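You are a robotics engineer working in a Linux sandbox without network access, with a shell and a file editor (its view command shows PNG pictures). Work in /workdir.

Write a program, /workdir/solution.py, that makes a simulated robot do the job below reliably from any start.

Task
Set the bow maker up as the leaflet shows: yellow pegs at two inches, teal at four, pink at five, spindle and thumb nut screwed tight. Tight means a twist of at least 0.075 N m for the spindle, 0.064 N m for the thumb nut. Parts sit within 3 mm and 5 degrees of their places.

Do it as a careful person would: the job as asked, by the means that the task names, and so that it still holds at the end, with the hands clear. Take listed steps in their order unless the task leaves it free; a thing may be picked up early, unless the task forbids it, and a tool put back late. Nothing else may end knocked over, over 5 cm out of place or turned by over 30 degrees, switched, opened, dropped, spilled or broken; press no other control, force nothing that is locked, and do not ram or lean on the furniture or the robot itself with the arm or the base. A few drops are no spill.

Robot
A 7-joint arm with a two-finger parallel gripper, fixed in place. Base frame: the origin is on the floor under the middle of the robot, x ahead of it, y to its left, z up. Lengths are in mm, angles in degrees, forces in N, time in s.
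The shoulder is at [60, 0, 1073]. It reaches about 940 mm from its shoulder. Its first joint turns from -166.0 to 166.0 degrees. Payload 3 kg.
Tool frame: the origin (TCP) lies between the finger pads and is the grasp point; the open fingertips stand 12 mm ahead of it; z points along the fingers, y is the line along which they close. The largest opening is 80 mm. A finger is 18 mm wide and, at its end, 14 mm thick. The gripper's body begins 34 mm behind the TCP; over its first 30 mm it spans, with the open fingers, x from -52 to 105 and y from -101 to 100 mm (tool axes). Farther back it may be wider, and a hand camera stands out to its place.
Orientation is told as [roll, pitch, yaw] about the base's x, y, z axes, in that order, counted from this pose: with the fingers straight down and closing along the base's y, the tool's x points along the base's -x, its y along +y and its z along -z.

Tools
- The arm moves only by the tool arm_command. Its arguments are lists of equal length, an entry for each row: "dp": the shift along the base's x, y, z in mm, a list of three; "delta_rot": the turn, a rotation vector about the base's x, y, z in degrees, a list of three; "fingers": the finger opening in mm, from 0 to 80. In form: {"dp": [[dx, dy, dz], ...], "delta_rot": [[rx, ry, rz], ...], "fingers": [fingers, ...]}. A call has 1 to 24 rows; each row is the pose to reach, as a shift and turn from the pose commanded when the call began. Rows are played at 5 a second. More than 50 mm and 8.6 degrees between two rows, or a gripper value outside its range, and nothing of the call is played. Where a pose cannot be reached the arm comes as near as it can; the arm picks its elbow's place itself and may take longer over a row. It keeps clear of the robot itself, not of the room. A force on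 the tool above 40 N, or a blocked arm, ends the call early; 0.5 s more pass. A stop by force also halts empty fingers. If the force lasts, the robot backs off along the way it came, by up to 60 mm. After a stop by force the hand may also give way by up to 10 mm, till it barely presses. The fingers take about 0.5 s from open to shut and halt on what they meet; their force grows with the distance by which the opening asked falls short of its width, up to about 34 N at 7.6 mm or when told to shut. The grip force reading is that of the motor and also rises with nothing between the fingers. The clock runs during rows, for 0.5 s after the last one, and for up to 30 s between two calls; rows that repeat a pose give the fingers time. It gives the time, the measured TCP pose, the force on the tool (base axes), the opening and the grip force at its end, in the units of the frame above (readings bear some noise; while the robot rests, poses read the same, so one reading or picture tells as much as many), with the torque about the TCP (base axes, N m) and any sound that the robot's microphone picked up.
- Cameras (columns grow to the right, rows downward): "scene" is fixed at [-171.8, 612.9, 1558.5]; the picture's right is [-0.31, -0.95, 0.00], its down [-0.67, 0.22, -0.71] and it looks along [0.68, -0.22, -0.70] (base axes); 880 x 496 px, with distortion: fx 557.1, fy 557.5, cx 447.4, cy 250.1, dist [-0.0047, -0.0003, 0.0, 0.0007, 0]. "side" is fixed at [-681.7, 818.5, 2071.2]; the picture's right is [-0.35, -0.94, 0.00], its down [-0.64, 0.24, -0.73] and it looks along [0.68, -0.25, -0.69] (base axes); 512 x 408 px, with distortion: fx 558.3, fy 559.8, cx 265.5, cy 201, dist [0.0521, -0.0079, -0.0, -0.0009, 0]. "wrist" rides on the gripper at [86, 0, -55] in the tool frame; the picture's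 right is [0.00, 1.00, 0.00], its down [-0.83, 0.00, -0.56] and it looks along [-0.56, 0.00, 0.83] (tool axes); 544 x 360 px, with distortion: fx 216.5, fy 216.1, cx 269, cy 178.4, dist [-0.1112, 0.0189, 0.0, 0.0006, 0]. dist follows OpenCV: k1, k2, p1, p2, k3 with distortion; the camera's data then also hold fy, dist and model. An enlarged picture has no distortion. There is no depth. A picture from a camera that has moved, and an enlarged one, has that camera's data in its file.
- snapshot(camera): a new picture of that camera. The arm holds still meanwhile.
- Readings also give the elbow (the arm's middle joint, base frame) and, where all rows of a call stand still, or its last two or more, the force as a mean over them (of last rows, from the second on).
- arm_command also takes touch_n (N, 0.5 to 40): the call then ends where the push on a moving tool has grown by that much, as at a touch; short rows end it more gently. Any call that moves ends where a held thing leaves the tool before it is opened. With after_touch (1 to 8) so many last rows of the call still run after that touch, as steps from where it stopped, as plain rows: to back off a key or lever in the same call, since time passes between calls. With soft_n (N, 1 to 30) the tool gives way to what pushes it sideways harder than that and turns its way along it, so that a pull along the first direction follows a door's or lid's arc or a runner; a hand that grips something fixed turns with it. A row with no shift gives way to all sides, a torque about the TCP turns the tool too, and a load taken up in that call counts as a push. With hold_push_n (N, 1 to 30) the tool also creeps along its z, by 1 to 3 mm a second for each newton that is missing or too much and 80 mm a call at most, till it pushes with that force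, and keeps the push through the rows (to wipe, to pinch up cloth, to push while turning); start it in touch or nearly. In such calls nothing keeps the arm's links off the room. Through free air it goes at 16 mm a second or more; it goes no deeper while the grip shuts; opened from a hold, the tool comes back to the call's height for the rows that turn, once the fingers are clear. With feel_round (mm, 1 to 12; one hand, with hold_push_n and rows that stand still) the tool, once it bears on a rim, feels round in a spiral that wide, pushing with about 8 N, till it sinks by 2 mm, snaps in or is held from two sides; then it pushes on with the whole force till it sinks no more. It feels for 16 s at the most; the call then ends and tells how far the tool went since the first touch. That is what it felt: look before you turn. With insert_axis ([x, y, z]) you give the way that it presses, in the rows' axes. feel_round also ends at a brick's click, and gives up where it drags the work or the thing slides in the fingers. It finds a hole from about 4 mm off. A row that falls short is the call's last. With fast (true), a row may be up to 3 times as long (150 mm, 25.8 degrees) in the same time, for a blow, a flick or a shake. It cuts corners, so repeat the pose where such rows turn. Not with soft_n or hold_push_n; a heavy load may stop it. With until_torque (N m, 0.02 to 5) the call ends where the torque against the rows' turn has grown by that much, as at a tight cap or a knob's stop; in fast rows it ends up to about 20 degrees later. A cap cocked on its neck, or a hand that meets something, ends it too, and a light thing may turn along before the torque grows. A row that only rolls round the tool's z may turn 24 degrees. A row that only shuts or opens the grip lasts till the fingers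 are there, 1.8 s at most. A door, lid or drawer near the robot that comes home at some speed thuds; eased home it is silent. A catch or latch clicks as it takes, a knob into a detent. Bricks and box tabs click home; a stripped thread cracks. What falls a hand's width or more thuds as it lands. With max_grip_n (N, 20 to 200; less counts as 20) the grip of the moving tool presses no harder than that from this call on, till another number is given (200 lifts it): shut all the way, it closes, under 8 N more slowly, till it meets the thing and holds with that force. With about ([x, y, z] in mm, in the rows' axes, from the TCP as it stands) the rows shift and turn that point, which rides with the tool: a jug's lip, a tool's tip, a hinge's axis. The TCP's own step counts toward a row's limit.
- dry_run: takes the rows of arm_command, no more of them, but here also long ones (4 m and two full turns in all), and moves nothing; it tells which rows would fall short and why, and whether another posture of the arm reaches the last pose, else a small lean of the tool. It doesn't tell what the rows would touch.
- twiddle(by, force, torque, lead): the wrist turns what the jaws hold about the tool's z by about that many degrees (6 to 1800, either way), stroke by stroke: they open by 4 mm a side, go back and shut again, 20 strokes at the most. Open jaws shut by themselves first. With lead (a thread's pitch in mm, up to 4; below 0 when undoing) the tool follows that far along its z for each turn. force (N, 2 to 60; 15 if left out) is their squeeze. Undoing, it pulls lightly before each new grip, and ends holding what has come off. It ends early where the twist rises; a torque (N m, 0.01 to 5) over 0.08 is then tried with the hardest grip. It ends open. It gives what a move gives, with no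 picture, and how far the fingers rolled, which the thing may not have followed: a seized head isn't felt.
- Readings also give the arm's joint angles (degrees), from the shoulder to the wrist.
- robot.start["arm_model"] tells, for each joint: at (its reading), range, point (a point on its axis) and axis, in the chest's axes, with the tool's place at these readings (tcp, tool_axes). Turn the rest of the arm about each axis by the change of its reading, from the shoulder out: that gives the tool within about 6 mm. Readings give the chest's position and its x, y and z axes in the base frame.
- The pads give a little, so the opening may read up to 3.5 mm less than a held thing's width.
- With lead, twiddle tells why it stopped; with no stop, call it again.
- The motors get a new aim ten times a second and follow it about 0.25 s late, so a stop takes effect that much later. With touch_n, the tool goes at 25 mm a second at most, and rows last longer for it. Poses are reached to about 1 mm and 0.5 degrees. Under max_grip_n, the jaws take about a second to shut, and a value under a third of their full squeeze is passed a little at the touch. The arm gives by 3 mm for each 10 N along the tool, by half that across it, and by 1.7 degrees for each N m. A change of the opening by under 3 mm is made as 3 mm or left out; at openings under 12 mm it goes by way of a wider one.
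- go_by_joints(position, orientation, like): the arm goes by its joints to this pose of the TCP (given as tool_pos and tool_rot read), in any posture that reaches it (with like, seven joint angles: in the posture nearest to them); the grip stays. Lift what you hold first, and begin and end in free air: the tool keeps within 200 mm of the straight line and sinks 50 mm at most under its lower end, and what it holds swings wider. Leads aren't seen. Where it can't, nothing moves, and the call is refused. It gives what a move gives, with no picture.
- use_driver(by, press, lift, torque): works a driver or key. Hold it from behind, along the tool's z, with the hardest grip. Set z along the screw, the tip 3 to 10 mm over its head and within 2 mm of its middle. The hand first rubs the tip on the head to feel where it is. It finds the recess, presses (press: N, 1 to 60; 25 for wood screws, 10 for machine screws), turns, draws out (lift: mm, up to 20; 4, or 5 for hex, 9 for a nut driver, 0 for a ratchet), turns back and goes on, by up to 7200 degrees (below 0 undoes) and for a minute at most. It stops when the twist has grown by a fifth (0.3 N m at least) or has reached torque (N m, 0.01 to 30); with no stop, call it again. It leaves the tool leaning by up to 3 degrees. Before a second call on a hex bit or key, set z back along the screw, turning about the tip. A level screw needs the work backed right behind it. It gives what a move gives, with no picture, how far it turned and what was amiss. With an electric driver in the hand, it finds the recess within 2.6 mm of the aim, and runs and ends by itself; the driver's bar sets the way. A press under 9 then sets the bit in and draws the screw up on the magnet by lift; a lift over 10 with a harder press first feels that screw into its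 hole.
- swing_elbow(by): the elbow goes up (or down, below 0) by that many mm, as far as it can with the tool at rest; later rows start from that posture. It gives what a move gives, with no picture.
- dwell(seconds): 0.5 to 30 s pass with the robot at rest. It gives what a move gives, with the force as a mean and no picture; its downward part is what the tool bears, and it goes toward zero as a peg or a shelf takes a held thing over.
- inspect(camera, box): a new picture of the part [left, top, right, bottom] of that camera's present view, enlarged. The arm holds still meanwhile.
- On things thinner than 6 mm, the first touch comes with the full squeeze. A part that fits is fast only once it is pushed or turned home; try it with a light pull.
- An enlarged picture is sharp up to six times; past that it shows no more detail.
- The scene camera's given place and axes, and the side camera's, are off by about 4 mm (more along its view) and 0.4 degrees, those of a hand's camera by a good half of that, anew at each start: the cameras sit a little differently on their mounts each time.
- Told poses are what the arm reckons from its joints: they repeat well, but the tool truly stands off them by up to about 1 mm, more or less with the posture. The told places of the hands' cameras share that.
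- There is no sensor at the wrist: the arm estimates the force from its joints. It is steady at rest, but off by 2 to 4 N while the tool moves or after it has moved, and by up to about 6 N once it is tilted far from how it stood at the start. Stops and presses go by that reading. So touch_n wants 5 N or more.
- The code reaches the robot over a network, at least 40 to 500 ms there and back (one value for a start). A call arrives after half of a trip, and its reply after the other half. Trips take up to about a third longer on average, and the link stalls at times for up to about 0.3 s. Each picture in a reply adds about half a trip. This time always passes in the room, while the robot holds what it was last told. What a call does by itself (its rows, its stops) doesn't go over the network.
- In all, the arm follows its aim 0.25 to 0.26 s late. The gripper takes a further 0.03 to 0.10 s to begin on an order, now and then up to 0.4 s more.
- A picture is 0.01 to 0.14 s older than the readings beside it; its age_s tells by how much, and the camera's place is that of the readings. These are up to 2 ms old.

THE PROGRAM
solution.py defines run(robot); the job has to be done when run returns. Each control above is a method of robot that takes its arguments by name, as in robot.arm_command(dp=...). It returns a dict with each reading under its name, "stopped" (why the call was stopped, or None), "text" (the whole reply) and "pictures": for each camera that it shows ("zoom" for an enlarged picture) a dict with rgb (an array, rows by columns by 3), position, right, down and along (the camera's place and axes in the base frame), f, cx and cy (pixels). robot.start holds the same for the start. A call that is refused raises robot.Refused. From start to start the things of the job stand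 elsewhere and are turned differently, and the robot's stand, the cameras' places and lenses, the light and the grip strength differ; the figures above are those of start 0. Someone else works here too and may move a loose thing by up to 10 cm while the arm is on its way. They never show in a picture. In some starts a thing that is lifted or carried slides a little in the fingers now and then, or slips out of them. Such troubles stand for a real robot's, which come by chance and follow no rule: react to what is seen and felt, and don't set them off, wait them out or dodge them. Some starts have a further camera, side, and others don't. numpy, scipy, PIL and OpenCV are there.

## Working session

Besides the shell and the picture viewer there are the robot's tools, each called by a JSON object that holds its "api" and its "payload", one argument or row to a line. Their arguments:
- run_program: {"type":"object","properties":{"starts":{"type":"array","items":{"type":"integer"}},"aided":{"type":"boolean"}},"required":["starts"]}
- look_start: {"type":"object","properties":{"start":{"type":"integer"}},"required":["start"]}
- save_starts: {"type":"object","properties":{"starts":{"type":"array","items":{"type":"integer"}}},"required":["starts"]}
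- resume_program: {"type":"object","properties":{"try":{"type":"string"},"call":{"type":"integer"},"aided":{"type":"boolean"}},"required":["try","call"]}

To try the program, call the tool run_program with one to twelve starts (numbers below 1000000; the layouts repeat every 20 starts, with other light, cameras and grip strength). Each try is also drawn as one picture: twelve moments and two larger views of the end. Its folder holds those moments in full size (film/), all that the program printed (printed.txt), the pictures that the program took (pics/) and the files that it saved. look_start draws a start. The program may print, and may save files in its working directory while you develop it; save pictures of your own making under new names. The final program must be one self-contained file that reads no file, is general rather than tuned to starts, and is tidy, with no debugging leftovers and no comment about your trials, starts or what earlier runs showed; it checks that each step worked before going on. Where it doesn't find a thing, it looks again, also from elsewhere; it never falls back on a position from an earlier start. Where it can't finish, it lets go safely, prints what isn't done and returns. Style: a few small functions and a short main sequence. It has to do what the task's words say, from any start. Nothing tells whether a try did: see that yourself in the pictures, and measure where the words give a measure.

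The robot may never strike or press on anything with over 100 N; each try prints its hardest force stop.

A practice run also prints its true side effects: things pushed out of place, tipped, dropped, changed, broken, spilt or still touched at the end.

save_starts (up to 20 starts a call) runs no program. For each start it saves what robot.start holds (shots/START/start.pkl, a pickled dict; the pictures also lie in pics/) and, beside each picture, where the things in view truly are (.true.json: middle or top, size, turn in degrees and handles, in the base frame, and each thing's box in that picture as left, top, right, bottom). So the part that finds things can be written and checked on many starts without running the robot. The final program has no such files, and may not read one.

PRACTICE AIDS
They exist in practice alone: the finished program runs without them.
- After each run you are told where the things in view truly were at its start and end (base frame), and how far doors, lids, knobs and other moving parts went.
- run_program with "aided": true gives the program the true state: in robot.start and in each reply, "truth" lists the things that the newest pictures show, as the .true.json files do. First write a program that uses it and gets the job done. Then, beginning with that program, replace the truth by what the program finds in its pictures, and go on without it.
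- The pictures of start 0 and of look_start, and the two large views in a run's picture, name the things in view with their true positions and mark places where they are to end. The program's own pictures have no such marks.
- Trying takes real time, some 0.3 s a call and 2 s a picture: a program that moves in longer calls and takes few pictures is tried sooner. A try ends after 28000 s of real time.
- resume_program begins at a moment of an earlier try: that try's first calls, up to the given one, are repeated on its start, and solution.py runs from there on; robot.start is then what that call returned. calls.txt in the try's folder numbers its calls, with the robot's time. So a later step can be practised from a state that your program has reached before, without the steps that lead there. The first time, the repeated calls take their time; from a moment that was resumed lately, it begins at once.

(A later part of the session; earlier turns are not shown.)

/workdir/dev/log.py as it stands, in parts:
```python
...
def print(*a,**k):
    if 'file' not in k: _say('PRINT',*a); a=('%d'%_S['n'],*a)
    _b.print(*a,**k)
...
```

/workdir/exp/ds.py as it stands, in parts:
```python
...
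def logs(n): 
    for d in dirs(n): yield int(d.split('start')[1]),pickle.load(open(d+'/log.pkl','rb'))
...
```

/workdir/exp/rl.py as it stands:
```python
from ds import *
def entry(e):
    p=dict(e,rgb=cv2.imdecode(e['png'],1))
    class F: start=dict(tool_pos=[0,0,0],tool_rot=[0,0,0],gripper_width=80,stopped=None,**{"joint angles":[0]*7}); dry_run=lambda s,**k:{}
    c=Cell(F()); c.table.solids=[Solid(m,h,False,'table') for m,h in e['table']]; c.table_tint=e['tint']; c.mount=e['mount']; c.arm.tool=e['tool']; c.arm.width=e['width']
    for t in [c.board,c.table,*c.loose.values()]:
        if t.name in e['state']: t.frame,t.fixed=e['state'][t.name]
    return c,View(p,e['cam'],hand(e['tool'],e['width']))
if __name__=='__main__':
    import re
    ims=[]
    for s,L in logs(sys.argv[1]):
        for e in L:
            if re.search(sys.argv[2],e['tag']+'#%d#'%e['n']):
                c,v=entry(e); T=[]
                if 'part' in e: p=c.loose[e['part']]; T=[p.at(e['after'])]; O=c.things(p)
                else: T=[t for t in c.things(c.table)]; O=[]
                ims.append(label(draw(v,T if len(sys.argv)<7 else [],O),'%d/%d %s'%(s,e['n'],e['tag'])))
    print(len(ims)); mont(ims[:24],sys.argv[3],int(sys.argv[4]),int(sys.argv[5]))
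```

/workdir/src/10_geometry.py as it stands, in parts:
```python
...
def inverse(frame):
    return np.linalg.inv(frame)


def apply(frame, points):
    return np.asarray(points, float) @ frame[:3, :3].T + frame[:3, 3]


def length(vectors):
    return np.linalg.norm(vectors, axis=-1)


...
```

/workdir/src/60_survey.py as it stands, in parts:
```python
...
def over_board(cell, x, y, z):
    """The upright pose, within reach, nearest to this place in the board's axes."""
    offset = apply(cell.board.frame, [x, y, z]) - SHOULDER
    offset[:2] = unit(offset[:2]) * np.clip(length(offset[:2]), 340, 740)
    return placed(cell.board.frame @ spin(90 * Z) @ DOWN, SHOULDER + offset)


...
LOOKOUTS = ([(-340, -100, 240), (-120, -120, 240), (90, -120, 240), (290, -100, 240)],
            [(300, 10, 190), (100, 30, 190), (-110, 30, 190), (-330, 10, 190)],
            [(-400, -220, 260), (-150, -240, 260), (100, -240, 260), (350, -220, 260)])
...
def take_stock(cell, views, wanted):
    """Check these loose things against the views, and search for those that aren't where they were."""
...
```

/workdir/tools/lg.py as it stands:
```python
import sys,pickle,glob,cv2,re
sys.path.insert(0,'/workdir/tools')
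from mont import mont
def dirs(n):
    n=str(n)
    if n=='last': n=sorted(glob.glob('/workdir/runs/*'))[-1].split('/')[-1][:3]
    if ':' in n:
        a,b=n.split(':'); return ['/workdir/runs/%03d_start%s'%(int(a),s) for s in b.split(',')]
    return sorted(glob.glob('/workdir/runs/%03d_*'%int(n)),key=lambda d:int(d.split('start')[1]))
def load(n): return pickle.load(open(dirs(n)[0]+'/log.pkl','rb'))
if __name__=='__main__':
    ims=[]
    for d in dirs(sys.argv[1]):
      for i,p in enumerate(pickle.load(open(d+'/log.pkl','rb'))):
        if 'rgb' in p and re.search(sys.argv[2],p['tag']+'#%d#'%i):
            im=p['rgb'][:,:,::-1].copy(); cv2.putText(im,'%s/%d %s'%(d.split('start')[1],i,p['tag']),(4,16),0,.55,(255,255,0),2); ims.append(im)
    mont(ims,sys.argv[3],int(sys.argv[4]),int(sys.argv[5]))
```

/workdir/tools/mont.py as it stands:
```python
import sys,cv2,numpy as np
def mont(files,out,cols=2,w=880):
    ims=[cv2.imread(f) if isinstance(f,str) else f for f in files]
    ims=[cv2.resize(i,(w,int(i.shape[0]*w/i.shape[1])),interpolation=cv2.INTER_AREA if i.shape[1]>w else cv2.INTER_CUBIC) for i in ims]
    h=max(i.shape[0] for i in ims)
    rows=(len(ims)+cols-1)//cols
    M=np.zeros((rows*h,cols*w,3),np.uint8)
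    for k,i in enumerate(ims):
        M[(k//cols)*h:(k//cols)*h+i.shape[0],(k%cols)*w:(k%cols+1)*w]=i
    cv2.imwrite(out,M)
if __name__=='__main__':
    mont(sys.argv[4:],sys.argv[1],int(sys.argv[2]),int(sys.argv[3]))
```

```bash
cd /workdir && cat src/80_handle.py; cat dev/log.py dev/drop.py tools/d.sh
```

```text
# ---------------------------------------------------------------- taking a part and putting it down

HOVER = 14.0        # from how high a held part is lined up with its hole
FIRST_TURN = 220.0  # of a threaded part, before the fingers let go of it

# How far a part may have shifted and turned since it was last seen, from the likeliest case on.
AT_REST = ([2, 2, 0.1, 0.1, 0.1, 2], [8, 8, 0.1, 0.1, 0.1, 10], [3, 3, 3, 4, 4, 4], [7, 7, 5, 8, 8, 8])
IN_HAND = ([0.6, 0.3, 0.5, 0.3, 0.4, 1], [0.6, 0.3, 12, 0.3, 0.6, 0.5], [2, 0.3, 3, 1, 4, 1], [5, 0.3, 12, 1, 14, 1])
IN_PLACE = ([1, 1, 2, 1.5, 1.5, 2], [2, 2, 9, 2, 2, 3])


def measure(cell, part, views, doubts, pivot=None):
    """Correct the part's pose by close-ups, by no more than they call for."""
    others, best = cell.things(part), (0.42, None)
    pivot = pose(part.place) if pivot is None else pivot
    for doubt, handicap in zip(doubts, (0, 0.02, 0.08, 0.11)):
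        for guess in itertools.islice(sweep(part, views[0], doubt, pivot), 4) if max(doubt) > 4 else [part.frame]:
            frame, quality = fit(part.at(guess), views, others, np.minimum(doubt, 3), pivot)
            score = quality - handicap - 0.003 * length(frame[:3, 3] - part.place)
            best = max(best, (score, frame), key=lambda each: each[0])
    if best[1] is None:
        part.fixed = False
        raise Failure(f"the {part.name} is not where it should be")
    part.frame = best[1]


def check_colour(cell, part, view):
    core = part.body[0]
    tints = tint_of(sample(view.rgb, view.project(apply(part.frame, [core.filling(80)])))) - cell.table_tint
    if core.colour in PEG_INCHES and core.colour != max(PEG_INCHES, key=lambda each: likeness(tints, each).mean()):
        part.frame = None
        raise Failure(f"this is not the {part.name}")


def is_seated(cell, part, aside=2.2, above=2.0, tilt=4.0):
    miss = inverse(cell.seat(part)) @ part.frame
    return length(miss[:2, 3]) < aside and abs(miss[2, 3]) < above and tilt_of(miss) < tilt


def top_of(part):
    return apply(part.frame, part.at(np.eye(4)).outline()[:, 2].max() * Z)


def check_seat(cell, part):
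    """Look at the part from two sides, and tell whether it is in its seat."""
    height, views = max(95, top_of(part)[2] - cell.board.place[2] + 42), []
    for side in (-45, 45):
        travel(cell, over_board(cell, *part.seat[:2], height) @ spin(side * Z))
        views.append(cell.close_up(part, border=16))
    measure(cell, part, views, IN_PLACE)
    board, _ = fit(cell.board, views, cell.things(cell.board), [0.6, 0.6, 0.4, 0, 0, 0])
    part.frame = cell.board.frame @ inverse(board) @ part.frame
    return is_seated(cell, part)


def press_home(cell, part):
    """Push a part that sticks in its hole down with the tips of the shut fingers."""
    arm, room = cell.arm, Room(cell.things(part))
    touch = max((upright(top_of(part) + 12 * Z, roll) for roll in (-45, -15, -75, 15, -105, 45)),
                key=lambda tool: room.clearance(hand(raised(tool, -HOLE_DEPTH), 0)))
    travel(cell, raised(touch, 25))
    arm.open(0)
    arm.move(raised(touch, 4))
    arm.feel(pressing(raised(touch, cell.seat(part)[2, 3] - part.place[2]), 30), force=35, step=2)
    arm.move(raised(touch, 30))
    arm.open(part.width + 10)


def depth_of(cell, part, frame):
    """How far the part has to rise from this pose to be free of what it stands in or on."""
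    room = Room(cell.things(part))
    return next((lift for lift in range(80, 0, -1) if room.clearance(part.at(raised(frame, lift))) < 0.5), 0)


def approach(cell, part, plan):
    """Bring the open hand before the part, and tell whether the plan holds good from close by."""
    standoff = plan.source @ plan.catch @ pose(-STANDOFF * Z)
    travel(cell, raised(standoff, 50))
    if anything_moved(cell):
        raise Failure("something has been moved")
    cell.arm.opening, part.frame = plan.opening, plan.source
    from_above = cell.close_up(part)
    cell.arm.move(standoff)
    measure(cell, part, [cell.close_up(part), from_above], AT_REST)
    check_colour(cell, part, from_above)
    clearance = Room(cell.things(part)).clearance(hand(part.frame @ plan.catch, plan.opening))
    return clearance > 0 and gap(part.frame, plan.source) < 20


def take(cell, part, plan):
    arm, grasp = cell.arm, part.frame @ plan.catch
    arm.move(grasp @ pose(-40 * Z))
    if arm.feel(grasp, force=10):
        raise Failure(f"the hand met something on its way to the {part.name}")
    arm.shut(part.squeeze)
    if abs(arm.width - plan.width + 1) > 3.5:
        raise Failure(f"the fingers missed the {part.name}")
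    miss = inverse(grasp) @ arm.tool
    arm.held, arm.grip = part, plan.grip @ pose(miss[:3, 3] * [1, 0, 1], turn_of(miss) * Y)
    lift(cell, part)


def push(cell, part, plan):
    arm, start = cell.arm, part.frame @ plan.catch
    shift = plan.target @ inverse(plan.source)
    arm.move(start @ pose(-40 * Z))
    if arm.feel(start, force=10) or arm.feel(shift @ start, step=3):
        raise Failure(f"the hand met something beside the {part.name}")
    part.frame = pose(-5 * unit(shift[:3, 3])) @ shift @ part.frame
    arm.follow([part.frame @ plan.catch])
    arm.back_off(STANDOFF)
    measure(cell, part, [cell.close_up(part, border=20)], AT_REST)


def lift(cell, part):
    arm = cell.arm
    if arm.feel(raised(arm.tool, depth_of(cell, part, part.frame) + HOVER), force=32, step=5):
        arm.open(arm.opening)
        if part.pitch and length(part.place - cell.seat(part)[:3, 3]) < HOLE_DEPTH + 6:
            part.frame, part.fixed = cell.seat(part), True
        raise Failure(f"the {part.name} did not come up")


def line_up(cell, part, target):
    """See how the part sits in the fingers, and where its target is from here."""
    arm = cell.arm
    view = cell.close_up(part, border=HOVER + 6)
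    measure(cell, part, [view], IN_HAND, arm.tool)
    arm.grip = inverse(part.frame) @ arm.tool
    foot = [*target[:2, 3], part.at(target).outline()[:, 2].min()]
    base = min(cell.things(part), key=lambda thing: thing.distance(foot))
    frame, _ = fit(base, [view], cell.things(base), [0.6, 0.6, 0, 0, 0, 0])
    return frame @ inverse(base.frame) @ target


def insert(arm, target, depth):
    """Lower the held part to the target, feeling for the way if need be, and tell whether it went in."""
    part, floor = arm.held, target[2, 3]
    entered = 1.5 if part.is_ring else max(depth - 3, 1.5)
    arm.feel(raised(target, entered - 3) @ arm.grip, step=2.5)
    if part.place[2] > floor + entered and depth > 3:
        arm.follow([arm.tool] * 2, hold_push_n=9, feel_round=5, insert_axis=[0, 0, -1])
        target = placed(target, [*part.place[:2], floor])
    if part.place[2] > floor + entered + 1 and depth > 3:
        return False
    for force in (8, 18):
        if part.place[2] > floor + 1 and entered > 1.5:
            arm.feel(pressing(target @ arm.grip, force), force, step=2)
    arm.follow([raised(target, part.place[2] - floor) @ arm.grip])
    return True


def start_thread(arm, target):
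    """Press the held part lightly on its thread and turn it, and tell whether it is then down or resists a pull."""
    arm.feel(raised(target, -2) @ arm.grip, force=6, step=1.5)
    for _ in range(2):
        axis = pose(arm.held.place)
        arm.follow([axis @ spin(-turn * Z) @ inverse(axis) @ arm.tool for turn in np.linspace(7, FIRST_TURN / 2, 15)],
                   hold_push_n=6)
    pressed = arm.tool
    if arm.held.place[2] > target[2, 3] - arm.held.release + 1.5:
        arm.follow(between(pressed, raised(pressed, 5), step=1))
    return arm.tool[2, 3] < pressed[2, 3] + 1.5


def put(cell, part, plan):
    """Carry the held part to the plan's target and bring it in. Tell whether it is there; if not, it is still held."""
    arm, target, threaded = cell.arm, plan.target, plan.final and part.pitch
    if threaded:
        target = target @ spin((FIRST_TURN / 2 - lean_and_roll(target @ arm.grip)[1]) * Z)
    depth = depth_of(cell, part, target)
    travel(cell, raised(target, depth + HOVER) @ arm.grip)
    aim = line_up(cell, part, target)
    if gap(arm.grip, plan.grip) > 5:
        return False
    arm.move(raised(aim, depth + 5) @ arm.grip)
    if not (start_thread(arm, aim) if threaded else insert(arm, aim, depth)):
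        lift(cell, part)
        return False
    arm.open(arm.opening)
    part.frame = cell.seat(part) if plan.final and not threaded else aim
    arm.back_off(STANDOFF)
    if not plan.final:
        measure(cell, part, [cell.close_up(part, border=20)], AT_REST)
    return True
# ======== development only
import pickle as _pk, time as _tm, traceback as _tb
_L=[]; _S=dict(clock=0,truth=None,n=0,cell=None)
def _say(*a): print('%4d %6.1f'%(_S['n'],_S['clock']),*a,file=_F)
def _r(v,k=1): return np.round(np.asarray(v,float),k).tolist()
class _Proxy:
    def __init__(s,r): s._r=r; s.start=r.start; s.Refused=r.Refused
    def __getattr__(s,name):
        def call(**k):
            who='/'.join(f.name for f in _tb.extract_stack()[:-1] if f.name in _WHO)
            try: r=getattr(s._r,name)(**k)
            except s.Refused as e: _say(who,name,'REFUSED',str(e)[:200]); raise
            _S['n']+=1; _S['clock']=r.get('clock',_S['clock'])
            if r.get('truth'): _S['truth']=r['truth']
            if 'tool_pos' in r:
                err=''
                if name=='arm_command': err='err %s'%_r(np.array(r['tool_pos'])-_S['cell'].arm.tool[:3,3]-k['dp'][-1])
                _say('  ',who,name[:4],len(k.get('dp',())),r['tool_pos'],r['tool_rot'],err,'F',r['force'],'w',r['gripper_width'],'j7',r['joint angles'][6],r.get('fingers rolled',''),('STOP '+r['stopped'][:110]) if r['stopped'] else '',('SOUND '+str(r['sound'])) if r.get('sound') else '',*[l[:200] for l in r['text'].split('\n') if any(w in l for w in('out of reach','felt','feel'))])
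            elif name=='dry_run' and r.get('would fall short'): _say('   dry_run short',str(r['would fall short'])[:120])
            return r
        return call
_WHO={'find_board','calibrate','survey','approach','push','take','put','travel','insert','start_thread','tighten','let_go','check_seat','press_home','withdraw','set_aside','lift','feel','open','shut','back_off'}
def _keep(view,tag,**k):
    c=_S['cell']; p=dict(view.picture); p['png']=cv2.imencode('.png',p.pop('rgb'))[1]
    _L.append(dict(p,tag=tag,cam=view.frame,tool=view.hand.frame,width=c.arm.width,n=_S['n'],truth=_S['truth'],tint=c.table_tint,mount=c.mount,
      state={t.name:(t.frame,t.fixed) for t in c.things()},table=[(s.middle,s.half) for s in c.table.solids],**k))
_measure=measure
def measure(cell,part,views,doubts,axes=None):
    kind={id(AT_REST):'rest',id(IN_HAND):'hand',id(IN_PLACE):'place'}.get(id(doubts),'other'); before=part.frame
    [_keep(view,kind+' '+part.name,part=part.name,kind=kind,after=before) for view in views]; _S['fits']=[]
    try: _measure(cell,part,views,doubts,axes)
    finally:
        _L[-1]['after']=part.frame; A=(np.eye(4) if axes is None else axes)[:3,:3]; t=''
        if _S['truth']:
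            mid=apply(part.frame,[0,0,29.5*(part.name=='spindle')]); e=min((mid-x['centre'] for x in _S['truth'] if x['name'].split()[-1]==part.name.split()[-1]),key=length,default=None)
            t='vs truth %s'%(None if e is None else _r(e))
        _say('MEASURE',kind,part.name,'d',_r((part.place-before[:3,3])@A),_r(turn_of(part.frame@inverse(before))@A),'q',_S['fits'][:1],max(_S['fits'],default=0),'#',int(np.argmax(_S['fits']+[0])),t)
_fit=fit
def fit(*a,**k):
    f,q=_fit(*a,**k); _S.setdefault('fits',[]).append(round(float(q),2)); return f,q
_presence=presence
def presence(*a):
    q=_presence(*a); _S.setdefault('fits',[]).append('p%.2f'%q); return q
_check_seat=check_seat
def check_seat(cell,part):
    ok=_check_seat(cell,part); m=inverse(cell.seat(part))@part.frame; _say('SEAT',part.name,ok,_r(m[:3,3]),_r(tilt_of(m))); return ok
_line_up=line_up
def line_up(cell,part,target):
    aim=_line_up(cell,part,target); _say('AIM',_r(aim[:3,3]-target[:3,3],2),_S['fits'][-1]); return aim
_choose_move=choose_move
def choose_move(cell,part,**k):
    t=_tm.process_time(); plan=_choose_move(cell,part,**k); fin=plan.final; f=lambda T:'%d/%d'%(length(lean_and_roll(T)[0]),lean_and_roll(T)[1])
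    _say('PLAN',part.name,'final' if fin else 'PUSH %s'%_r(plan.target[:3,3]-plan.source[:3,3]) if not plan.opening else 'bed' if is_lying(plan.target) else 'stand','SKEW %d'%length(turn_of(plan.catch@inverse(plan.grip))) if gap(plan.catch,plan.grip)>1 else 'END' if plan.opening and abs(plan.grip[2,1])>.9 else '','cost %.1f'%plan.cost,'grip',_r(plan.grip[:3,3]),f(plan.source@plan.catch),'>',f(plan.target@plan.grip),'%.1fs'%(_tm.process_time()-t)); return plan
_take_stock=take_stock
def _vs(p):
    xs=[x for x in _S['truth'] or [] if x['name'].split()[-1]==p.name.split()[-1]]
    if not xs or not isinstance(p,Part): return ''
    mid=apply(p.frame,[0,0,29.5*(p.name=='spindle')]); x=min(xs,key=lambda x:length(mid-x['centre'])); return 'off %.0f tilt %d/%d'%(length(mid-x['centre']),tilt_of(p.frame),x['tilt'])
def take_stock(cell,views,wanted):
    for v in views[-4:]: _keep(v,'survey')
    old={n:t.frame for n,t in cell.loose.items()}; t0=_tm.process_time(); ev=_take_stock(cell,views,wanted)
    d={t.name:None if t.frame is None else (_r(apply(inverse(cell.board.frame),t.place),0),_vs(t)) for t in wanted if t.frame is None or (old[t.name] is None and cell.first_sight) or (old[t.name] is not None and length(old[t.name][:3,3]-t.place)>3)}
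    if d: _say('STOCK',d,'%.0fs'%(_tm.process_time()-t0))
    return ev
_view=Cell.view
def _v(self,points=None):
    v=_view(self,points)
    if _tb.extract_stack()[-2].name=='anything_moved': _keep(v,'wide')
    return v
Cell.view=_v
_init=Cell.__init__
def _i(self,robot): _S['cell']=self; _init(self,robot)
Cell.__init__=_i
import builtins as _b
def print(*a,**k):
    if 'file' not in k: _say('PRINT',*a); a=('%d'%_S['n'],*a)
    _b.print(*a,**k)
def _judge(robot):
    c=_S['cell']; T=robot.snapshot(camera='wrist').get('truth')
    if not T: return
    bad=[]; worst=np.zeros(2)
    for p in c.parts:
        xs=[x for x in T if x['name'].split()[-1]==p.name.split()[-1]]
        if p.name.endswith('peg'):
            if len(xs)==6: k=list(PEG_INCHES).index(p.name.split()[1]); xs=xs[2*k:2*k+2]
            else: bad.append('pegs?')
        if not xs: bad.append(p.name+'?'); continue
        want=apply(c.seat(p),[0,0,29.5*(p.name=='spindle')]); x=min(xs,key=lambda x:length(want-x['centre'])); m=[length(want-x['centre']),min(x['tilt'],180-x['tilt']) if p.two_ended else x['tilt']]
        worst=np.maximum(worst,m)
        if m[0]>2.5 or m[1]>3: bad.append((p.name,_r(x['centre']-want),x['tilt']))
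    print('JUDGE',_r(worst),bad)
_run=run
def run(robot):
    global _F
    _F=open('dev.txt','w',buffering=1)
    try: _run(_Proxy(robot)); _judge(robot)
    finally: _pk.dump(_L,open('log.pkl','wb')); _say('END cpu',round(_tm.process_time()))
# ======== development only: open the fingers in mid-carry
_D=dict(rng=None,count={})
_travel=travel
def travel(cell,goal):
    arm=cell.arm
    if _D['rng'] is None: _D['rng']=np.random.default_rng(int(abs(cell.board.place).sum()*1000))
    rng=_D['rng']
    if not arm.held or _D['count'].get(arm.held.name,0)>=1+(arm.held.name in('spindle','thumb nut')) or rng.random()>0.7: return _travel(cell,goal)
    stops=[]; arm.move=lambda g,step=40: stops.append((g,step))
    try: _travel(cell,goal)
    finally: del arm.move
    legs=[between(a,b,step) for a,(b,step) in zip([arm.tool,*[s for s,_ in stops]],stops)]
    k=rng.integers(sum(map(len,legs)))
    for leg,(stop,step) in zip(legs,stops):
        if k<len(leg): break
        arm.move(stop,step); k-=len(leg)
    part=arm.held; _D['count'][part.name]=_D['count'].get(part.name,0)+1
    at=_r(apply(inverse(cell.board.frame),(leg[k]@inverse(arm.grip))[:3,3]),0)
    if k>18: arm.follow(leg[:k-10]); leg=leg[k-10:]; k=10
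    rows=arm.rows((leg+[stop])[:k+2]); rows['fingers'][k:]=[float(arm.opening)]*len(rows['fingers'][k:])
    arm.held=part.frame=None; arm.is_shut=False; arm.note(cell.robot.arm_command(**rows))
    raise Failure('DROP %s %s'%(part.name,at))
_attempt=attempt
class _Lost(Exception): pass
def attempt(step,cell,*d):
    if step is mount and (len(cell.mishaps)>=7 or _D.get('room',0)>=2): raise _Lost()
    try: step(cell,*d)
    except (Failure,cell.robot.Refused) as f:
        _say('PRINT',f)
        if step is mount: _D['room']=_D.get('room',0)+1 if 'no room' in str(f) else 0
        if 'was not found' in str(f): raise _Lost()
        return False
    return True
_persist=persist
def persist(cell,part):
    _D['room']=0
    try: return _persist(cell,part)
    except _Lost:
        print('LOST',part.name); part.fixed=True
        if part.frame is None: part.frame=pose((0,0,-500))
        if part.name=='spindle': cell.skip=True
        return True
_mount=mount
def mount(cell,part):
    if not (part.is_ring and getattr(cell,'skip',0)): _mount(cell,part)
#!/bin/bash
# d.sh RUN start from to [exclude regex] [include regex]
awk -v a=$3 -v b=$4 '$1>=a && $1<=b' /workdir/runs/$(printf %03d $1)_start$2/dev.txt | grep -v -E "${5:-zzzz}" | grep -E "${6:-.}" | sed -E 's/^ *([0-9]+) +[0-9.]+ +/\1 /; s/arm_ //; s/, /,/g; s/\.0([], ])/\1/g; s/-0([], ])/0\1/g; s/ +$//; s/stopped in row ([0-9]+): the force on the tool changed by as much as was asked;[a-z ]*/touch@\1 /' | cut -c1-${W:-200}
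```

```bash
cd /workdir && for s in 31 36; do echo == $s; W=170 tools/d.sh 24 $s 0 9000 zzz 'PRINT|STOCK|PLAN|SEAT'; done
```

```text
== 31
52 PLAN spindle bed END cost 9.9 grip [-19.4,5,0] 16/-85 > 7/-45 9.0s
66 PRINT DROP spindle [135,-59,45]
95 STOCK {'spindle': ([109,-36,14],'off 1 tilt 98/98')} 53s
96 PLAN spindle stand  cost 12 grip [-11.2,0,50] 39/16 > 58/53 26.5s
109 PRINT DROP spindle [88,-11,42]
138 STOCK {'spindle': ([51,29,15],'off 1 tilt 119/118')} 34s
145 PLAN spindle bed  cost 5.4 grip [-10,0,50] 4/3 > 17/-139 10.5s
168 PLAN spindle stand  cost 10.8 grip [-10.2,0,50] 40/-116 > 58/53 26.9s
192 PLAN spindle final  cost 0.1 grip [0,0,50] 0/-39 > 0/-38 0.4s
233 SEAT spindle True [0.1,0.3,-0.3] 0.2
234 PLAN cork washer final  cost 4.1 grip [0,0,11.4] 0/107 > 0/-23 3.7s
248 PRINT DROP cork washer [-295,-123,96]
278 STOCK {'cork washer': ([-295,-124,4],'off 1 tilt 0/0')} 13s
279 PLAN cork washer final  cost 4.1 grip [0,0,11.4] 0/107 > 0/-23 4.8s
308 SEAT cork washer True [-0.3,0.4,0.3] 0.1
309 PLAN reel final  cost 2.4 grip [0,0,18] 0/-41 > 0/-38 1.5s
327 PRINT DROP reel [-174,-52,122]
356 STOCK {'reel': ([-168,-108,6],'off 1 tilt 90/90')} 20s
357 PLAN reel final  cost 14.1 grip [2.9,0,18] 32/-54 > 57/-98 20.5s
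388 SEAT reel True [-0.3,-0.8,0.4] 0.8
389 PLAN wooden disc final  cost 4.4 grip [0,0,11.5] 0/-40 > 0/-38 3.6s
414 SEAT wooden disc True [-0.3,-0.7,0] 0.7
415 PLAN thumb nut final  cost 0.1 grip [0,0,8] 0/-44 > 0/-38 0.4s
432 PRINT DROP thumb nut [-131,-43,109]
462 STOCK {'thumb nut': ([-197,-42,7],'off 0 tilt 0/0')} 17s
463 PLAN thumb nut stand  cost 18.1 grip [0,0,10] 30/-35 > 29/27 2.3s
475 PRINT DROP thumb nut [-184,-47,73]
505 STOCK {'thumb nut': ([-341,142,-15],'off 931 tilt 0/0')} 15s
506 PLAN thumb nut stand  cost 4.6 grip [0,0,10] 14/24 > 14/-18 5.1s
518 PRINT the thumb nut is not where it should be
552 STOCK {'thumb nut': ([-341,142,-15],'off 931 tilt 0/0')} 16s
553 PLAN thumb nut stand  cost 5.6 grip [0,0,10] 14/24 > 14/-31 6.0s
565 PRINT the thumb nut is not where it should be
599 STOCK {'thumb nut': ([-341,142,-15],'off 931 tilt 0/0')} 16s
600 PLAN thumb nut stand  cost 6.6 grip [0,0,10] 14/24 > 14/-45 10.0s
612 PRINT the thumb nut is not where it should be
643 STOCK {'thumb nut': ([-341,142,-15],'off 931 tilt 0/0')} 16s
644 PLAN thumb nut stand  cost 7.5 grip [0,0,10] 15/-63 > 15/65 7.1s
650 PRINT the thumb nut is not where it should be
679 STOCK {'thumb nut': ([-342,142,-15],'off 931 tilt 0/0')} 17s
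680 PLAN thumb nut stand  cost 7.3 grip [0,0,10] 14/24 > 14/-31 7.4s
693 PRINT the thumb nut is not where it should be
702 PRINT LOST thumb nut
703 PLAN ribbon guide final  cost 0.9 grip [0,0,28] 0/-40 > 0/42 1.0s
716 PRINT DROP ribbon guide [-211,-31,134]
745 STOCK {'ribbon guide': ([-231,-128,-19],'off 1 tilt 90/90')} 29s
746 PLAN ribbon guide final  cost 18.9 grip [13.2,0,28] 31/-47 > 57/-119 2.0s
752 PRINT the arm stopped short: out of reach
769 PRINT there is no clear way for the hand
796 STOCK {'ribbon guide': ([-231,-128,-19],'off 1 tilt 90/90')} 33s
797 PLAN ribbon guide final  cost 18.9 grip [13.2,0,28] 32/-47 > 57/-119 2.3s
815 PLAN ribbon guide final  cost 2.9 grip [16.3,-0.1,32] 58/-119 > 49/-120 0.0s
832 PRINT the ribbon guide is not where it should be
862 STOCK {'ribbon guide': ([-166,-8,37],'off 1 tilt 30/31')} 29s
863 PLAN ribbon guide final  cost 10.5 grip [0,0,18] 1/34 > 29/52 0.2s
888 SEAT ribbon guide True [-0.2,-0.1,0.2] 0.5
889 PLAN far dowel final  cost 4.6 grip [0,0,42] 14/-20 > 15/-14 3.3s
917 SEAT far dowel False [-0.2,-0.3,9.3] 0.5
930 SEAT far dowel True [0.2,0.1,-0.1] 0.3
931 PLAN near dowel final  cost 5.5 grip [0,0,42] 14/-49 > 15/-30 4.3s
948 PLAN near dowel final  cost 1.3 grip [3.7,0.1,25.8] 14/-30 > 15/-31 0.1s
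950 PRINT DROP near dowel [0,-12,76]
979 STOCK {'near dowel': None} 20s
991 STOCK {'near dowel': None} 26s
991 PRINT the near dowel was not found
991 PRINT LOST near dowel
992 PLAN left yellow peg final  cost 1.3 grip [0,0,24] 0/-42 > 0/23 2.1s
1006 PRINT DROP left yellow peg [164,-32,148]
1035 STOCK {'left yellow peg': ([196,-70,-16],'off 1 tilt 90/90')} 13s
1042 PLAN left yellow peg bed  cost 3.4 grip [-7.3,0,18] 0/16 > 0/43 45.2s
1065 PLAN left yellow peg final  cost 17.2 grip [-10.2,0,18] 41/-119 > 48/-13 15.3s
1095 SEAT left yellow peg True [-0.4,-0.2,-0.3] 0.1
1096 PLAN right yellow peg final  cost 2.1 grip [0,0,24] 0/-64 > 0/-87 2.7s
1124 SEAT right yellow peg True [-0.5,-0.1,-0.1] 0.1
1125 PLAN left teal peg final  cost 0.4 grip [0,0,18] 0/-62 > 0/-87 1.0s
1156 SEAT left teal peg True [-0.3,-0.4,-0.1] 0.3
1157 PLAN right teal peg final  cost 3.5 grip [0,0,18] 15/-47 > 15/-85 2.5s
1170 PRINT DROP right teal peg [274,130,58]
1199 STOCK {'right teal peg': ([269,132,13],'off 1 tilt 10/11')} 13s
1200 PLAN right teal peg final  cost 3.4 grip [0,0,18] 13/-1 > 15/-4 3.6s
1227 SEAT right teal peg True [-0.2,-0.1,-0.1] 0.2
1228 PLAN left pink peg final  cost 1.5 grip [0,0,24] 0/-30 > 0/45 2.1s
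1242 PRINT DROP left pink peg [112,-42,147]
1271 STOCK {'left pink peg': ([116,-37,31],'off 1 tilt 0/0')} 12s
1272 PLAN left pink peg final  cost 1.5 grip [0,0,24] 0/39 > 0/45 2.0s
1299 SEAT left pink peg True [-0.5,0,0.1] 0.1
1300 PLAN right pink peg final  cost 1.2 grip [0,0,18] 0/-90 > 0/-95 1.5s
1316 PRINT DROP right pink peg [127,0,44]
1345 STOCK {'right pink peg': ([110,-21,6],'off 1 tilt 90/90')} 12s
1346 PLAN right pink peg final SKEW 58 cost 27.2 grip [11.3,0,9] 35/66 > 54/-97 7.9s
1378 SEAT right pink peg True [-0.4,-0.2,0.1] 0.2
1380 PRINT The bow maker is set up.
1380 PRINT JUDGE [934,0] [('wooden disc',[7,201.7,-78.4],0),('thumb nut',[-363,-224.3,-830.8],0),('near dowel',[15.2,13.9,-0.4],0)]
== 36
52 PLAN spindle bed  cost 8.6 grip [-5,0,24] 7/-80 > 7/72 7.8s
65 PRINT DROP spindle [-280,-41,44]
94 STOCK {'spindle': ([-299,-20,-8],'off 3 tilt 98/98')} 45s
101 PLAN spindle bed END cost 10.2 grip [-19.4,0,0] 30/-134 > 7/-15 8.9s
115 PRINT DROP spindle [-291,-97,89]
144 STOCK {'spindle': ([-319,-120,-8],'off 2 tilt 98/98')} 29s
145 PLAN spindle stand SKEW 40 cost 23.9 grip [11.3,0,38] 41/-115 > 54/-95 14.7s
155 PRINT the spindle slipped out of the fingers
185 STOCK {'spindle': ([-337,-104,-8],'off 3 tilt 98/98')} 29s
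188 PLAN spindle stand  cost 12 grip [-10.2,0,50] 39/60 > 58/44 49.0s
204 PRINT the arm stopped short: out of reach
211 PLAN spindle stand  cost 13.2 grip [-9.9,0,49.8] 52/48 > 58/16 0.8s
241 PRINT there is no clear way for the hand
268 STOCK {'spindle': ([128,-2,6],'off 3 tilt 0/0')} 32s
269 PLAN spindle final  cost 0 grip [0,0,50] 0/-44 > 0/-48 0.4s
309 SEAT spindle True [0,0.2,-0.2] 0.0
310 PLAN cork washer final  cost 4 grip [0,0,11.4] 0/99 > 0/-33 4.6s
322 PRINT the cork washer did not come up
352 STOCK {'cork washer': ([-346,-60,4],'off 2 tilt 0/0')} 15s
353 PLAN cork washer final  cost 5 grip [0,0,11.4] 0/99 > 0/-3 5.9s
365 PRINT the cork washer did not come up
395 STOCK {'cork washer': ([-349,-59,4],'off 2 tilt 0/0')} 15s
396 PLAN cork washer final  cost 6 grip [0,0,11.4] 0/98 > 0/-3 5.8s
427 SEAT cork washer True [0.5,0,0.2] 0.1
428 PLAN reel final  cost 2.4 grip [0,0,18] 0/-53 > 0/-48 1.8s
459 SEAT reel True [-1,0.3,0.4] 0.7
460 PLAN wooden disc final  cost 4.4 grip [0,0,11.5] 0/-52 > 0/-48 3.0s
485 SEAT wooden disc True [0.3,0,-0.2] 0.4
486 PLAN thumb nut final  cost 0.1 grip [0,0,8] 0/-42 > 0/-48 0.5s
500 PRINT DROP thumb nut [225,-116,24]
529 STOCK {'thumb nut': ([240,-122,-15],'off 3 tilt 0/0')} 16s
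530 PLAN thumb nut final  cost 0.3 grip [0,0,8] 0/-73 > 0/-63 0.8s
546 PRINT DROP thumb nut [-210,-6,101]
577 STOCK {'thumb nut': ([-210,-6,81],'off 2 tilt 0/0')} 21s
583 SEAT thumb nut False [0,0.3,5.9] 0.1
584 PLAN thumb nut final  cost 0 grip [0,0,8] 0/-47 > 0/-48 0.4s
624 SEAT thumb nut True [0.1,0.4,-0.2] 0.2
625 PLAN ribbon guide final  cost 0.8 grip [0,0,28] 0/-50 > 0/31 1.1s
652 SEAT ribbon guide True [-0.2,0,0.2] 0.6
653 PLAN far dowel final  cost 0.2 grip [0,0,42] 0/-61 > 0/-57 0.9s
684 SEAT far dowel True [-0.4,0.3,0] 0.1
685 PLAN near dowel final  cost 0 grip [0,0,42] 0/-43 > 0/-41 0.7s
717 SEAT near dowel False [-0.2,0,10.6] 0.3
730 SEAT near dowel True [-0.3,0.9,0] 0.7
731 PLAN left yellow peg final  cost 1.3 grip [0,0,24] 0/20 > 0/12 2.0s
762 SEAT left yellow peg True [0.2,-0.4,0] 0.2
763 PLAN right yellow peg final  cost 1.1 grip [0,0,24] 0/-90 > 0/-96 2.8s
791 SEAT right yellow peg True [0.1,0.1,-0.2] 0.5
792 PLAN left teal peg final  cost 0.5 grip [0,0,18] 0/-89 > 0/-97 0.8s
806 PRINT DROP left teal peg [174,8,148]
835 STOCK {'left teal peg': ([132,153,-16],'off 3 tilt 90/90')} 13s
841 PRINT there is no room to move the left teal peg
869 STOCK {'left teal peg': ([132,153,-16],'off 3 tilt 90/90')} 13s
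875 PRINT there is no room to move the left teal peg
879 PRINT LOST left teal peg
880 PLAN right teal peg final  cost 0.3 grip [0,0,18] 0/-72 > 0/-76 0.8s
893 PRINT DROP right teal peg [243,70,58]
922 STOCK {'right teal peg': ([254,75,25],'off 2 tilt 0/0')} 13s
923 PLAN right teal peg final  cost 0.6 grip [0,0,18] 0/-21 > 0/-76 0.8s
950 SEAT right teal peg True [-0.1,0.1,-0.2] 0.1
951 PLAN left pink peg final  cost 1.4 grip [0,0,24] 0/-43 > 0/35 1.9s
968 PRINT DROP left pink peg [50,-70,148]
998 STOCK {'left pink peg': ([91,-124,-16],'off 2 tilt 90/90')} 12s
999 PLAN left pink peg final  cost 24.6 grip [-11.2,0,18] 41/-90 > 48/-37 14.6s
1026 SEAT left pink peg True [-0.2,-0.3,0.1] 0.1
1027 PLAN right pink peg final  cost 0.6 grip [0,0,18] 0/-101 > 0/-104 0.7s
1043 PRINT DROP right pink peg [127,0,44]
1072 STOCK {'right pink peg': ([123,26,6],'off 2 tilt 90/90')} 12s
1073 PLAN right pink peg final SKEW 58 cost 27 grip [11.3,0,9] 35/32 > 54/-79 11.9s
1082 PRINT the fingers missed the right pink peg
1111 STOCK {'right pink peg': ([98,23,6],'off 2 tilt 90/90')} 11s
1112 PLAN right pink peg final SKEW 40 cost 32 grip [11.3,0,24] 35/-24 > 54/-79 7.7s
1127 PRINT the right pink peg is not where it should be
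1128 PLAN right pink peg stand  cost 3.7 grip [11.5,0,22.9] 55/-79 > 55/-121 0.8s
1133 PRINT the right pink peg is not where it should be
1168 STOCK {'right pink peg': ([104,130,-16],'off 2 tilt 90/90')} 11s
1174 PRINT there is no room to move the right pink peg
1202 STOCK {'right pink peg': ([105,130,-16],'off 2 tilt 90/90')} 12s
1208 PRINT there is no room to move the right pink peg
1212 PRINT LOST right pink peg
1214 PRINT The bow maker is set up.
1214 PRINT JUDGE [195.1,90] [('left teal peg',[-8.3,-192.2,-32.7],90),('right teal peg',[-152,-48.6,-32.7],90),('right pink peg',[76,108.4,-32.7],90)]
```

```bash
cd /workdir && cat exp/c2.py; ls runs/024_start32; tail -5 runs/024_start32/printed.txt; tail -3 runs/024_start32/calls.txt | cut -c1-200; for s in 31 32 33 34 35 36 37 38; do tail -1 runs/024_start$s/dev.txt | cut -c1-100; done
```

```text
# c2.py RUN[:starts] : replay all surveys of a log with the present code, compare with truth
from rl import *
def truth_of(L,i):
    return L[i]['truth'] or []
def miss(p,T):
    mid=apply(p.frame,[0,0,29.5*(p.name=='spindle')]); xs=[x for x in T if x['name'].split()[-1]==p.name.split()[-1]]
    if not xs: return None
    x=min(xs,key=lambda x:length(mid-x['centre'])); t=tilt_of(p.frame); dt=abs(t-x['tilt'])
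    if p.two_ended or p.is_ring: dt=min(dt,abs(180-t-x['tilt']))
    return np.round(mid-x['centre'],1),round(dt,1),x['tilt']
_w=weigh; SC={}
def weigh(c,t,*a,**k):
    r=_w(c,t,*a,**k); SC.setdefault(t.name,[]).append(round(max([x[0] for x in r],default=0),2)); return r
import ds; ds.weigh=weigh
if __name__=='__main__':
  for s,L in logs(sys.argv[1]):
    groups=[]; 
    for i,e in enumerate(L):
        if e['tag']!='survey': continue
        c,v=entry(e); first=length(apply(inverse(c.board.frame),e['tool'][:3,3])-apply(inverse(c.board.frame),over_board(c,*LOOKOUTS[0][0])[:3,3]))<5
        if first: groups.append([])
        groups[-1].append((i,e))
    base={}; last=None
    for g in groups:
        c,_=entry(g[0][1]); V=[entry(e)[1] for i,e in g][:8]; n=g[0][1]['n']
        lost=[t.name for t in c.loose.values() if t.frame is None]
        if base and (not lost or (len(sys.argv)>2 and str(n) not in sys.argv[2].split(','))): continue
        SC.clear(); t0=time.time(); ev=None; c.first_sight=base; ev=take_stock(c,V,c.loose.values()); first=not base
        base=base or dict(enumerate(ev)); T=[x for i,e in g for x in e['truth'] or []]
        for p in c.parts:
            if p.fixed: continue
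            m=None if p.frame is None else miss(p,T)
            if (p.name in lost and not first) or p.frame is None or (m and (length(m[0])>4 or m[1]>5)): print(s,n,len(V),p.name,'NONE' if p.frame is None else m,[float(x) for x in SC.get(p.name,[])],'%.0fs'%(time.time()-t0),flush=True)
calls.txt
dev.txt
film
film.png
pics
printed.txt
solution.py
552 1428.2 s dry_run
553 1430.7 s arm_command
554 1431.3 s snapshot
1380 2847.8 END cpu 981
 553 1430.7    survey/travel/travel arm_ 7 [394.0, 547.2, 951.4] [0.2, -0.1, 45.3] err [-0.2, 0.4, -
1452 3124.7 END cpu 1043
  94  142.0    survey/travel/travel arm_ 7 [566.2, 207.1, 952.6] [-0.1, 0.1, 0.0] err [0.4, -0.1, 0.
1392 3162.6 END cpu 968
1214 2657.3 END cpu 772
  94  166.2    survey/travel/travel arm_ 7 [358.3, 512.3, 951.5] [0.0, -0.1, 44.9] err [-0.2, 0.3, -
1753 3896.4 END cpu 1128
```

```bash
cd /workdir/exp && cat rl.py | head -60; cat ds.py | head -40; cat > m1.py <<'E'
from rl import *
import resource, tracemalloc
s,L=next(iter(logs('24:31')))
groups=[]
for i,e in enumerate(L):
    if e['tag']!='survey': continue
    c,v=entry(e); first=length(apply(inverse(c.board.frame),e['tool'][:3,3])-apply(inverse(c.board.frame),over_board(c,*LOOKOUTS[0][0])[:3,3]))<5
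    if first: groups.append([])
    groups[-1].append((i,e))
    if len(groups)>2: break
base={}
print('rss',resource.getrusage(0).ru_maxrss/1e3)
tracemalloc.start()
for g in groups[:2]:
    c,_=entry(g[0][1]); V=[entry(e)[1] for i,e in g][:8]
    c.first_sight=base; ev=take_stock(c,V,c.loose.values()); base=base or dict(enumerate(ev))
    print([x/1e6 for x in tracemalloc.get_traced_memory()],'rss',resource.getrusage(0).ru_maxrss/1e3); tracemalloc.reset_peak()
E
time python3 m1.py
```

```text
from ds import *
def entry(e):
    p=dict(e,rgb=cv2.imdecode(e['png'],1))
    class F: start=dict(tool_pos=[0,0,0],tool_rot=[0,0,0],gripper_width=80,stopped=None,**{"joint angles":[0]*7}); dry_run=lambda s,**k:{}
    c=Cell(F()); c.table.solids=[Solid(m,h,False,'table') for m,h in e['table']]; c.table_tint=e['tint']; c.mount=e['mount']; c.arm.tool=e['tool']; c.arm.width=e['width']
    for t in [c.board,c.table,*c.loose.values()]:
        if t.name in e['state']: t.frame,t.fixed=e['state'][t.name]
    return c,View(p,e['cam'],hand(e['tool'],e['width']))
if __name__=='__main__':
    import re
    ims=[]
    for s,L in logs(sys.argv[1]):
        for e in L:
            if re.search(sys.argv[2],e['tag']+'#%d#'%e['n']):
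                c,v=entry(e); T=[]
                if 'part' in e: p=c.loose[e['part']]; T=[p.at(e['after'])]; O=c.things(p)
                else: T=[t for t in c.things(c.table)]; O=[]
                ims.append(label(draw(v,T if len(sys.argv)<7 else [],O),'%d/%d %s'%(s,e['n'],e['tag'])))
    print(len(ims)); mont(ims[:24],sys.argv[3],int(sys.argv[4]),int(sys.argv[5]))
import sys; sys.path[:0]=['/workdir','/workdir/tools','/workdir/exp']
import glob,pickle,time
for f in sorted(glob.glob('/workdir/src/*.py')): exec(compile(open(f).read(),f,'exec'))
from lg import dirs
from mont import mont
np.set_printoptions(precision=2,suppress=True,linewidth=170)
NOM=np.eye(4); NOM[:3,:3]=np.array([[0,1,0],[-.827,0,-.5622],[-.5622,0,.827]]).T; NOM=pose([85.6,0,-54.7],turn_of(NOM))
def tool(p):
    T=np.eye(4); T[:3,:3]=p['R']; T[:3,3]=p['p']; return T
def logs(n): 
    for d in dirs(n): yield int(d.split('start')[1]),pickle.load(open(d+'/log.pkl','rb'))
def draw(v,things,others=(),k=1,col=(0,255,255),im=None):
    if im is None: im=cv2.resize(v.rgb[...,::-1].astype(np.uint8),None,fx=k,fy=k,interpolation=cv2.INTER_CUBIC)
    for t in things:
        tr=Trace(v,t,[o for o in list(others)+list(things) if o is not t],1)
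        for u in v.project(tr.points): cv2.circle(im,tuple(int(round(a)) for a in ((u+.5)*k-.5)*8),4,col,-1,cv2.LINE_AA,3)
    return im
def label(im,t): cv2.putText(im,t,(4,18),0,.6,(255,255,0),2); return im
def truth_things(L):
    seen={}
    for p in L:
        for t in p.get('truth') or []: seen[t['name'],tuple(t['centre'])]=t
    out=[]; T={t['name']:t for t in seen.values()}
    for t in seen.values():
        n=t['name']; F=pose(t['centre'],t['yaw']*Z)
        if n=='spindle': F=F@spin(t['tilt']*Y)@pose([0,0,-29.5])
        if n=='peg block': F=F@pose([0,0,8])
        if n=='leaflet': F=F@pose([0,-57,-148],-14*X)
        sol={'spindle':SPINDLE,'peg block':PEG_BLOCK,'leaflet':LEAFLET,'cork washer':WASHER,'dotted ribbon reel':REEL,'wooden disc':DISC,'thumb nut':NUT,'ribbon guide':GUIDE,'tall dowel':DOWEL,'loop peg':[rod(12,(-31,31),'peg')]}.get(n)
        if sol: out.append(Thing(n,sol,F))
    w=np.array(T['cork washer']['centre']); g=np.array(T['ribbon guide']['centre']); d=unit((g-w)*[1,1,0])
    out.append(Thing('spindle block',SPINDLE_BLOCK,pose([*(w+44*d)[:2],756],(heading(d)-90)*Z)))
    return out
def world(s):
    SOL={'spindle':SPINDLE,'peg block':PEG_BLOCK,'leaflet':LEAFLET,'cork washer':WASHER,'dotted ribbon reel':REEL,'wooden disc':DISC,'thumb nut':NUT,'ribbon guide':GUIDE,'tall dowel':DOWEL,'spindle block':SPINDLE_BLOCK,'board':BOARD}
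    return [Thing(n,SOL.get(n) or [rod(11.8,(-31,31),c)],F) for n,c,F in pickle.load(open('/workdir/exp/worlds.pkl','rb'))[s]]
_K={t.name:t.solids for t in surroundings()+parts_in_order()}
SPINDLE,PEG_BLOCK,LEAFLET,WASHER,REEL,DISC,NUT,GUIDE,DOWEL,SPINDLE_BLOCK=[_K[n] for n in('spindle','peg block','leaflet','cork washer','reel','wooden disc','thumb nut','ribbon guide','far dowel','spindle block')]
rss 165.04
[333.855513, 370.387475] rss 542.824
[651.996352, 684.086092] rss 854.448
real	2m32.945s
user	2m32.321s
sys	0m0.698s
```

```bash
cd /workdir/exp && cat tr.py; python3 tr.py 24:31 'disc|nut' | cut -c1-160 | head -40
```

```text
# tr.py RUN[:starts] regex : when did the truth of things change
from rl import *
import re
for s,L in logs(sys.argv[1]):
    last={}
    for e in L:
        now={}
        for x in e['truth'] or []:
            if re.search(sys.argv[2],x['name']): now.setdefault(x['name'],[]).append(x)
        for n,xs in now.items():
            for x in xs:
                if all(length(np.subtract(x['centre'],y))>1.5 for y in last.get(n,[])):
                    if n in last and e['n']>45: print(s,e['n'],e['tag'],'|',n,x['centre'],x.get('tilt'),x['yaw'])
                    last.setdefault(n,[]).append(x['centre'])
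31 403 hand wooden disc | wooden disc [397.0, 451.0, 860.0] 0 -86.0
31 414 place wooden disc | wooden disc [397.0, 451.0, 823.0] 0 -85.0
31 450 survey | thumb nut [381.0, 417.0, 769.0] 0 -39.0
31 493 survey | wooden disc [404.0, 653.0, 745.0] 0 51.0
31 493 survey | thumb nut [34.0, 227.0, 7.0] 0 -139.0
```

```bash
cd /workdir && W=220 tools/d.sh 24 31 463 482; cd exp; python3 rl.py 24:31 'nut#4(6|7)' ../v/a.png 3 500
```

```text
463 PLAN thumb nut stand  cost 18.1 grip [0,0,10] 30/-35 > 29/27 2.3s
465 approach/travel/travel 8 [367,392.6,877.2] [0.2,-30.1,60] err [-0.2,-0.4,0.2] F [-1.7,1.8,-1.2] w 79.7 j7 -7.5
468 approach 3 [368,393,826.4] [0.3,-30.2,59.9] err [0.8,0,-0.6] F [-0.2,0.5,1.8] w 36.3 j7 -12.8
469 MEASURE rest thumb nut d [-0.1,0.3,0] [0,0,0] q [0.78] 0.84 # 5 vs truth [-0.2,0.1,0.4]
470 take 2 [370.4,399.7,814.9] [-0.4,-29.9,60.1] err [-0.4,-0.1,0.8] F [-0.8,2.3,1] w 36.3 j7 -17.6
471 take/feel 11 [380.6,417.9,778.9] [0.1,-29.6,60] err [-0.2,0.8,-0.5] F [0.2,0.3,2.4] w 36.3 j7 -18.9
472 take/shut 2 [380.5,418,779] [0.1,-29.6,59.9] err [-0.1,0.1,0.1] F [-0.5,0.8,2.4] w 24.8 j7 -18.9
473 take/lift/feel 15 [380.9,417.7,849.4] [-0.1,-30,60.1] err [0.4,-0.3,0.4] F [0.9,2.7,-3.1] w 24.4 j7 -16.2
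475 put/travel 2 [391.4,391.3,840.7] [0,-29.8,62.7] err [-0.5,-0.1,0] F [-0.8,2.4,-1] w 36.5 j7 -16.8
475 PRINT DROP thumb nut [-184,-47,73]
476 let_go/open 1 [391.4,391.4,840.6] [0,-29.7,62.6] err [0,0.1,-0.1] F [-0.9,2.5,-0.9] w 36.5 j7 -16.8
477 let_go/back_off 4 [379.6,367.6,888.1] [0,-29.7,62.6] err [0.7,0.4,-0.3] F [-1,1.4,-0.7] w 36.5 j7 -7.4
479 withdraw/travel/travel 10 [398.6,211.8,1073.8] [-0.1,-0.1,32] err [-0.2,-0.8,0.8] F [-2.5,1,0.2] w 36.5 j7 25.9
480 withdraw go_b 0 [399.1,212.8,1072.9] [0.1,-0.2,32.2]  F [-1.3,-1.4,-1.3] w 36.5 j7 -2.3
482 survey/travel/travel 9 [238.1,476,1003] [0,0,44.9] err [-0.4,-0.3,0.6] F [1,1.2,-0.6] w 36.5 j7 23.6
2
```

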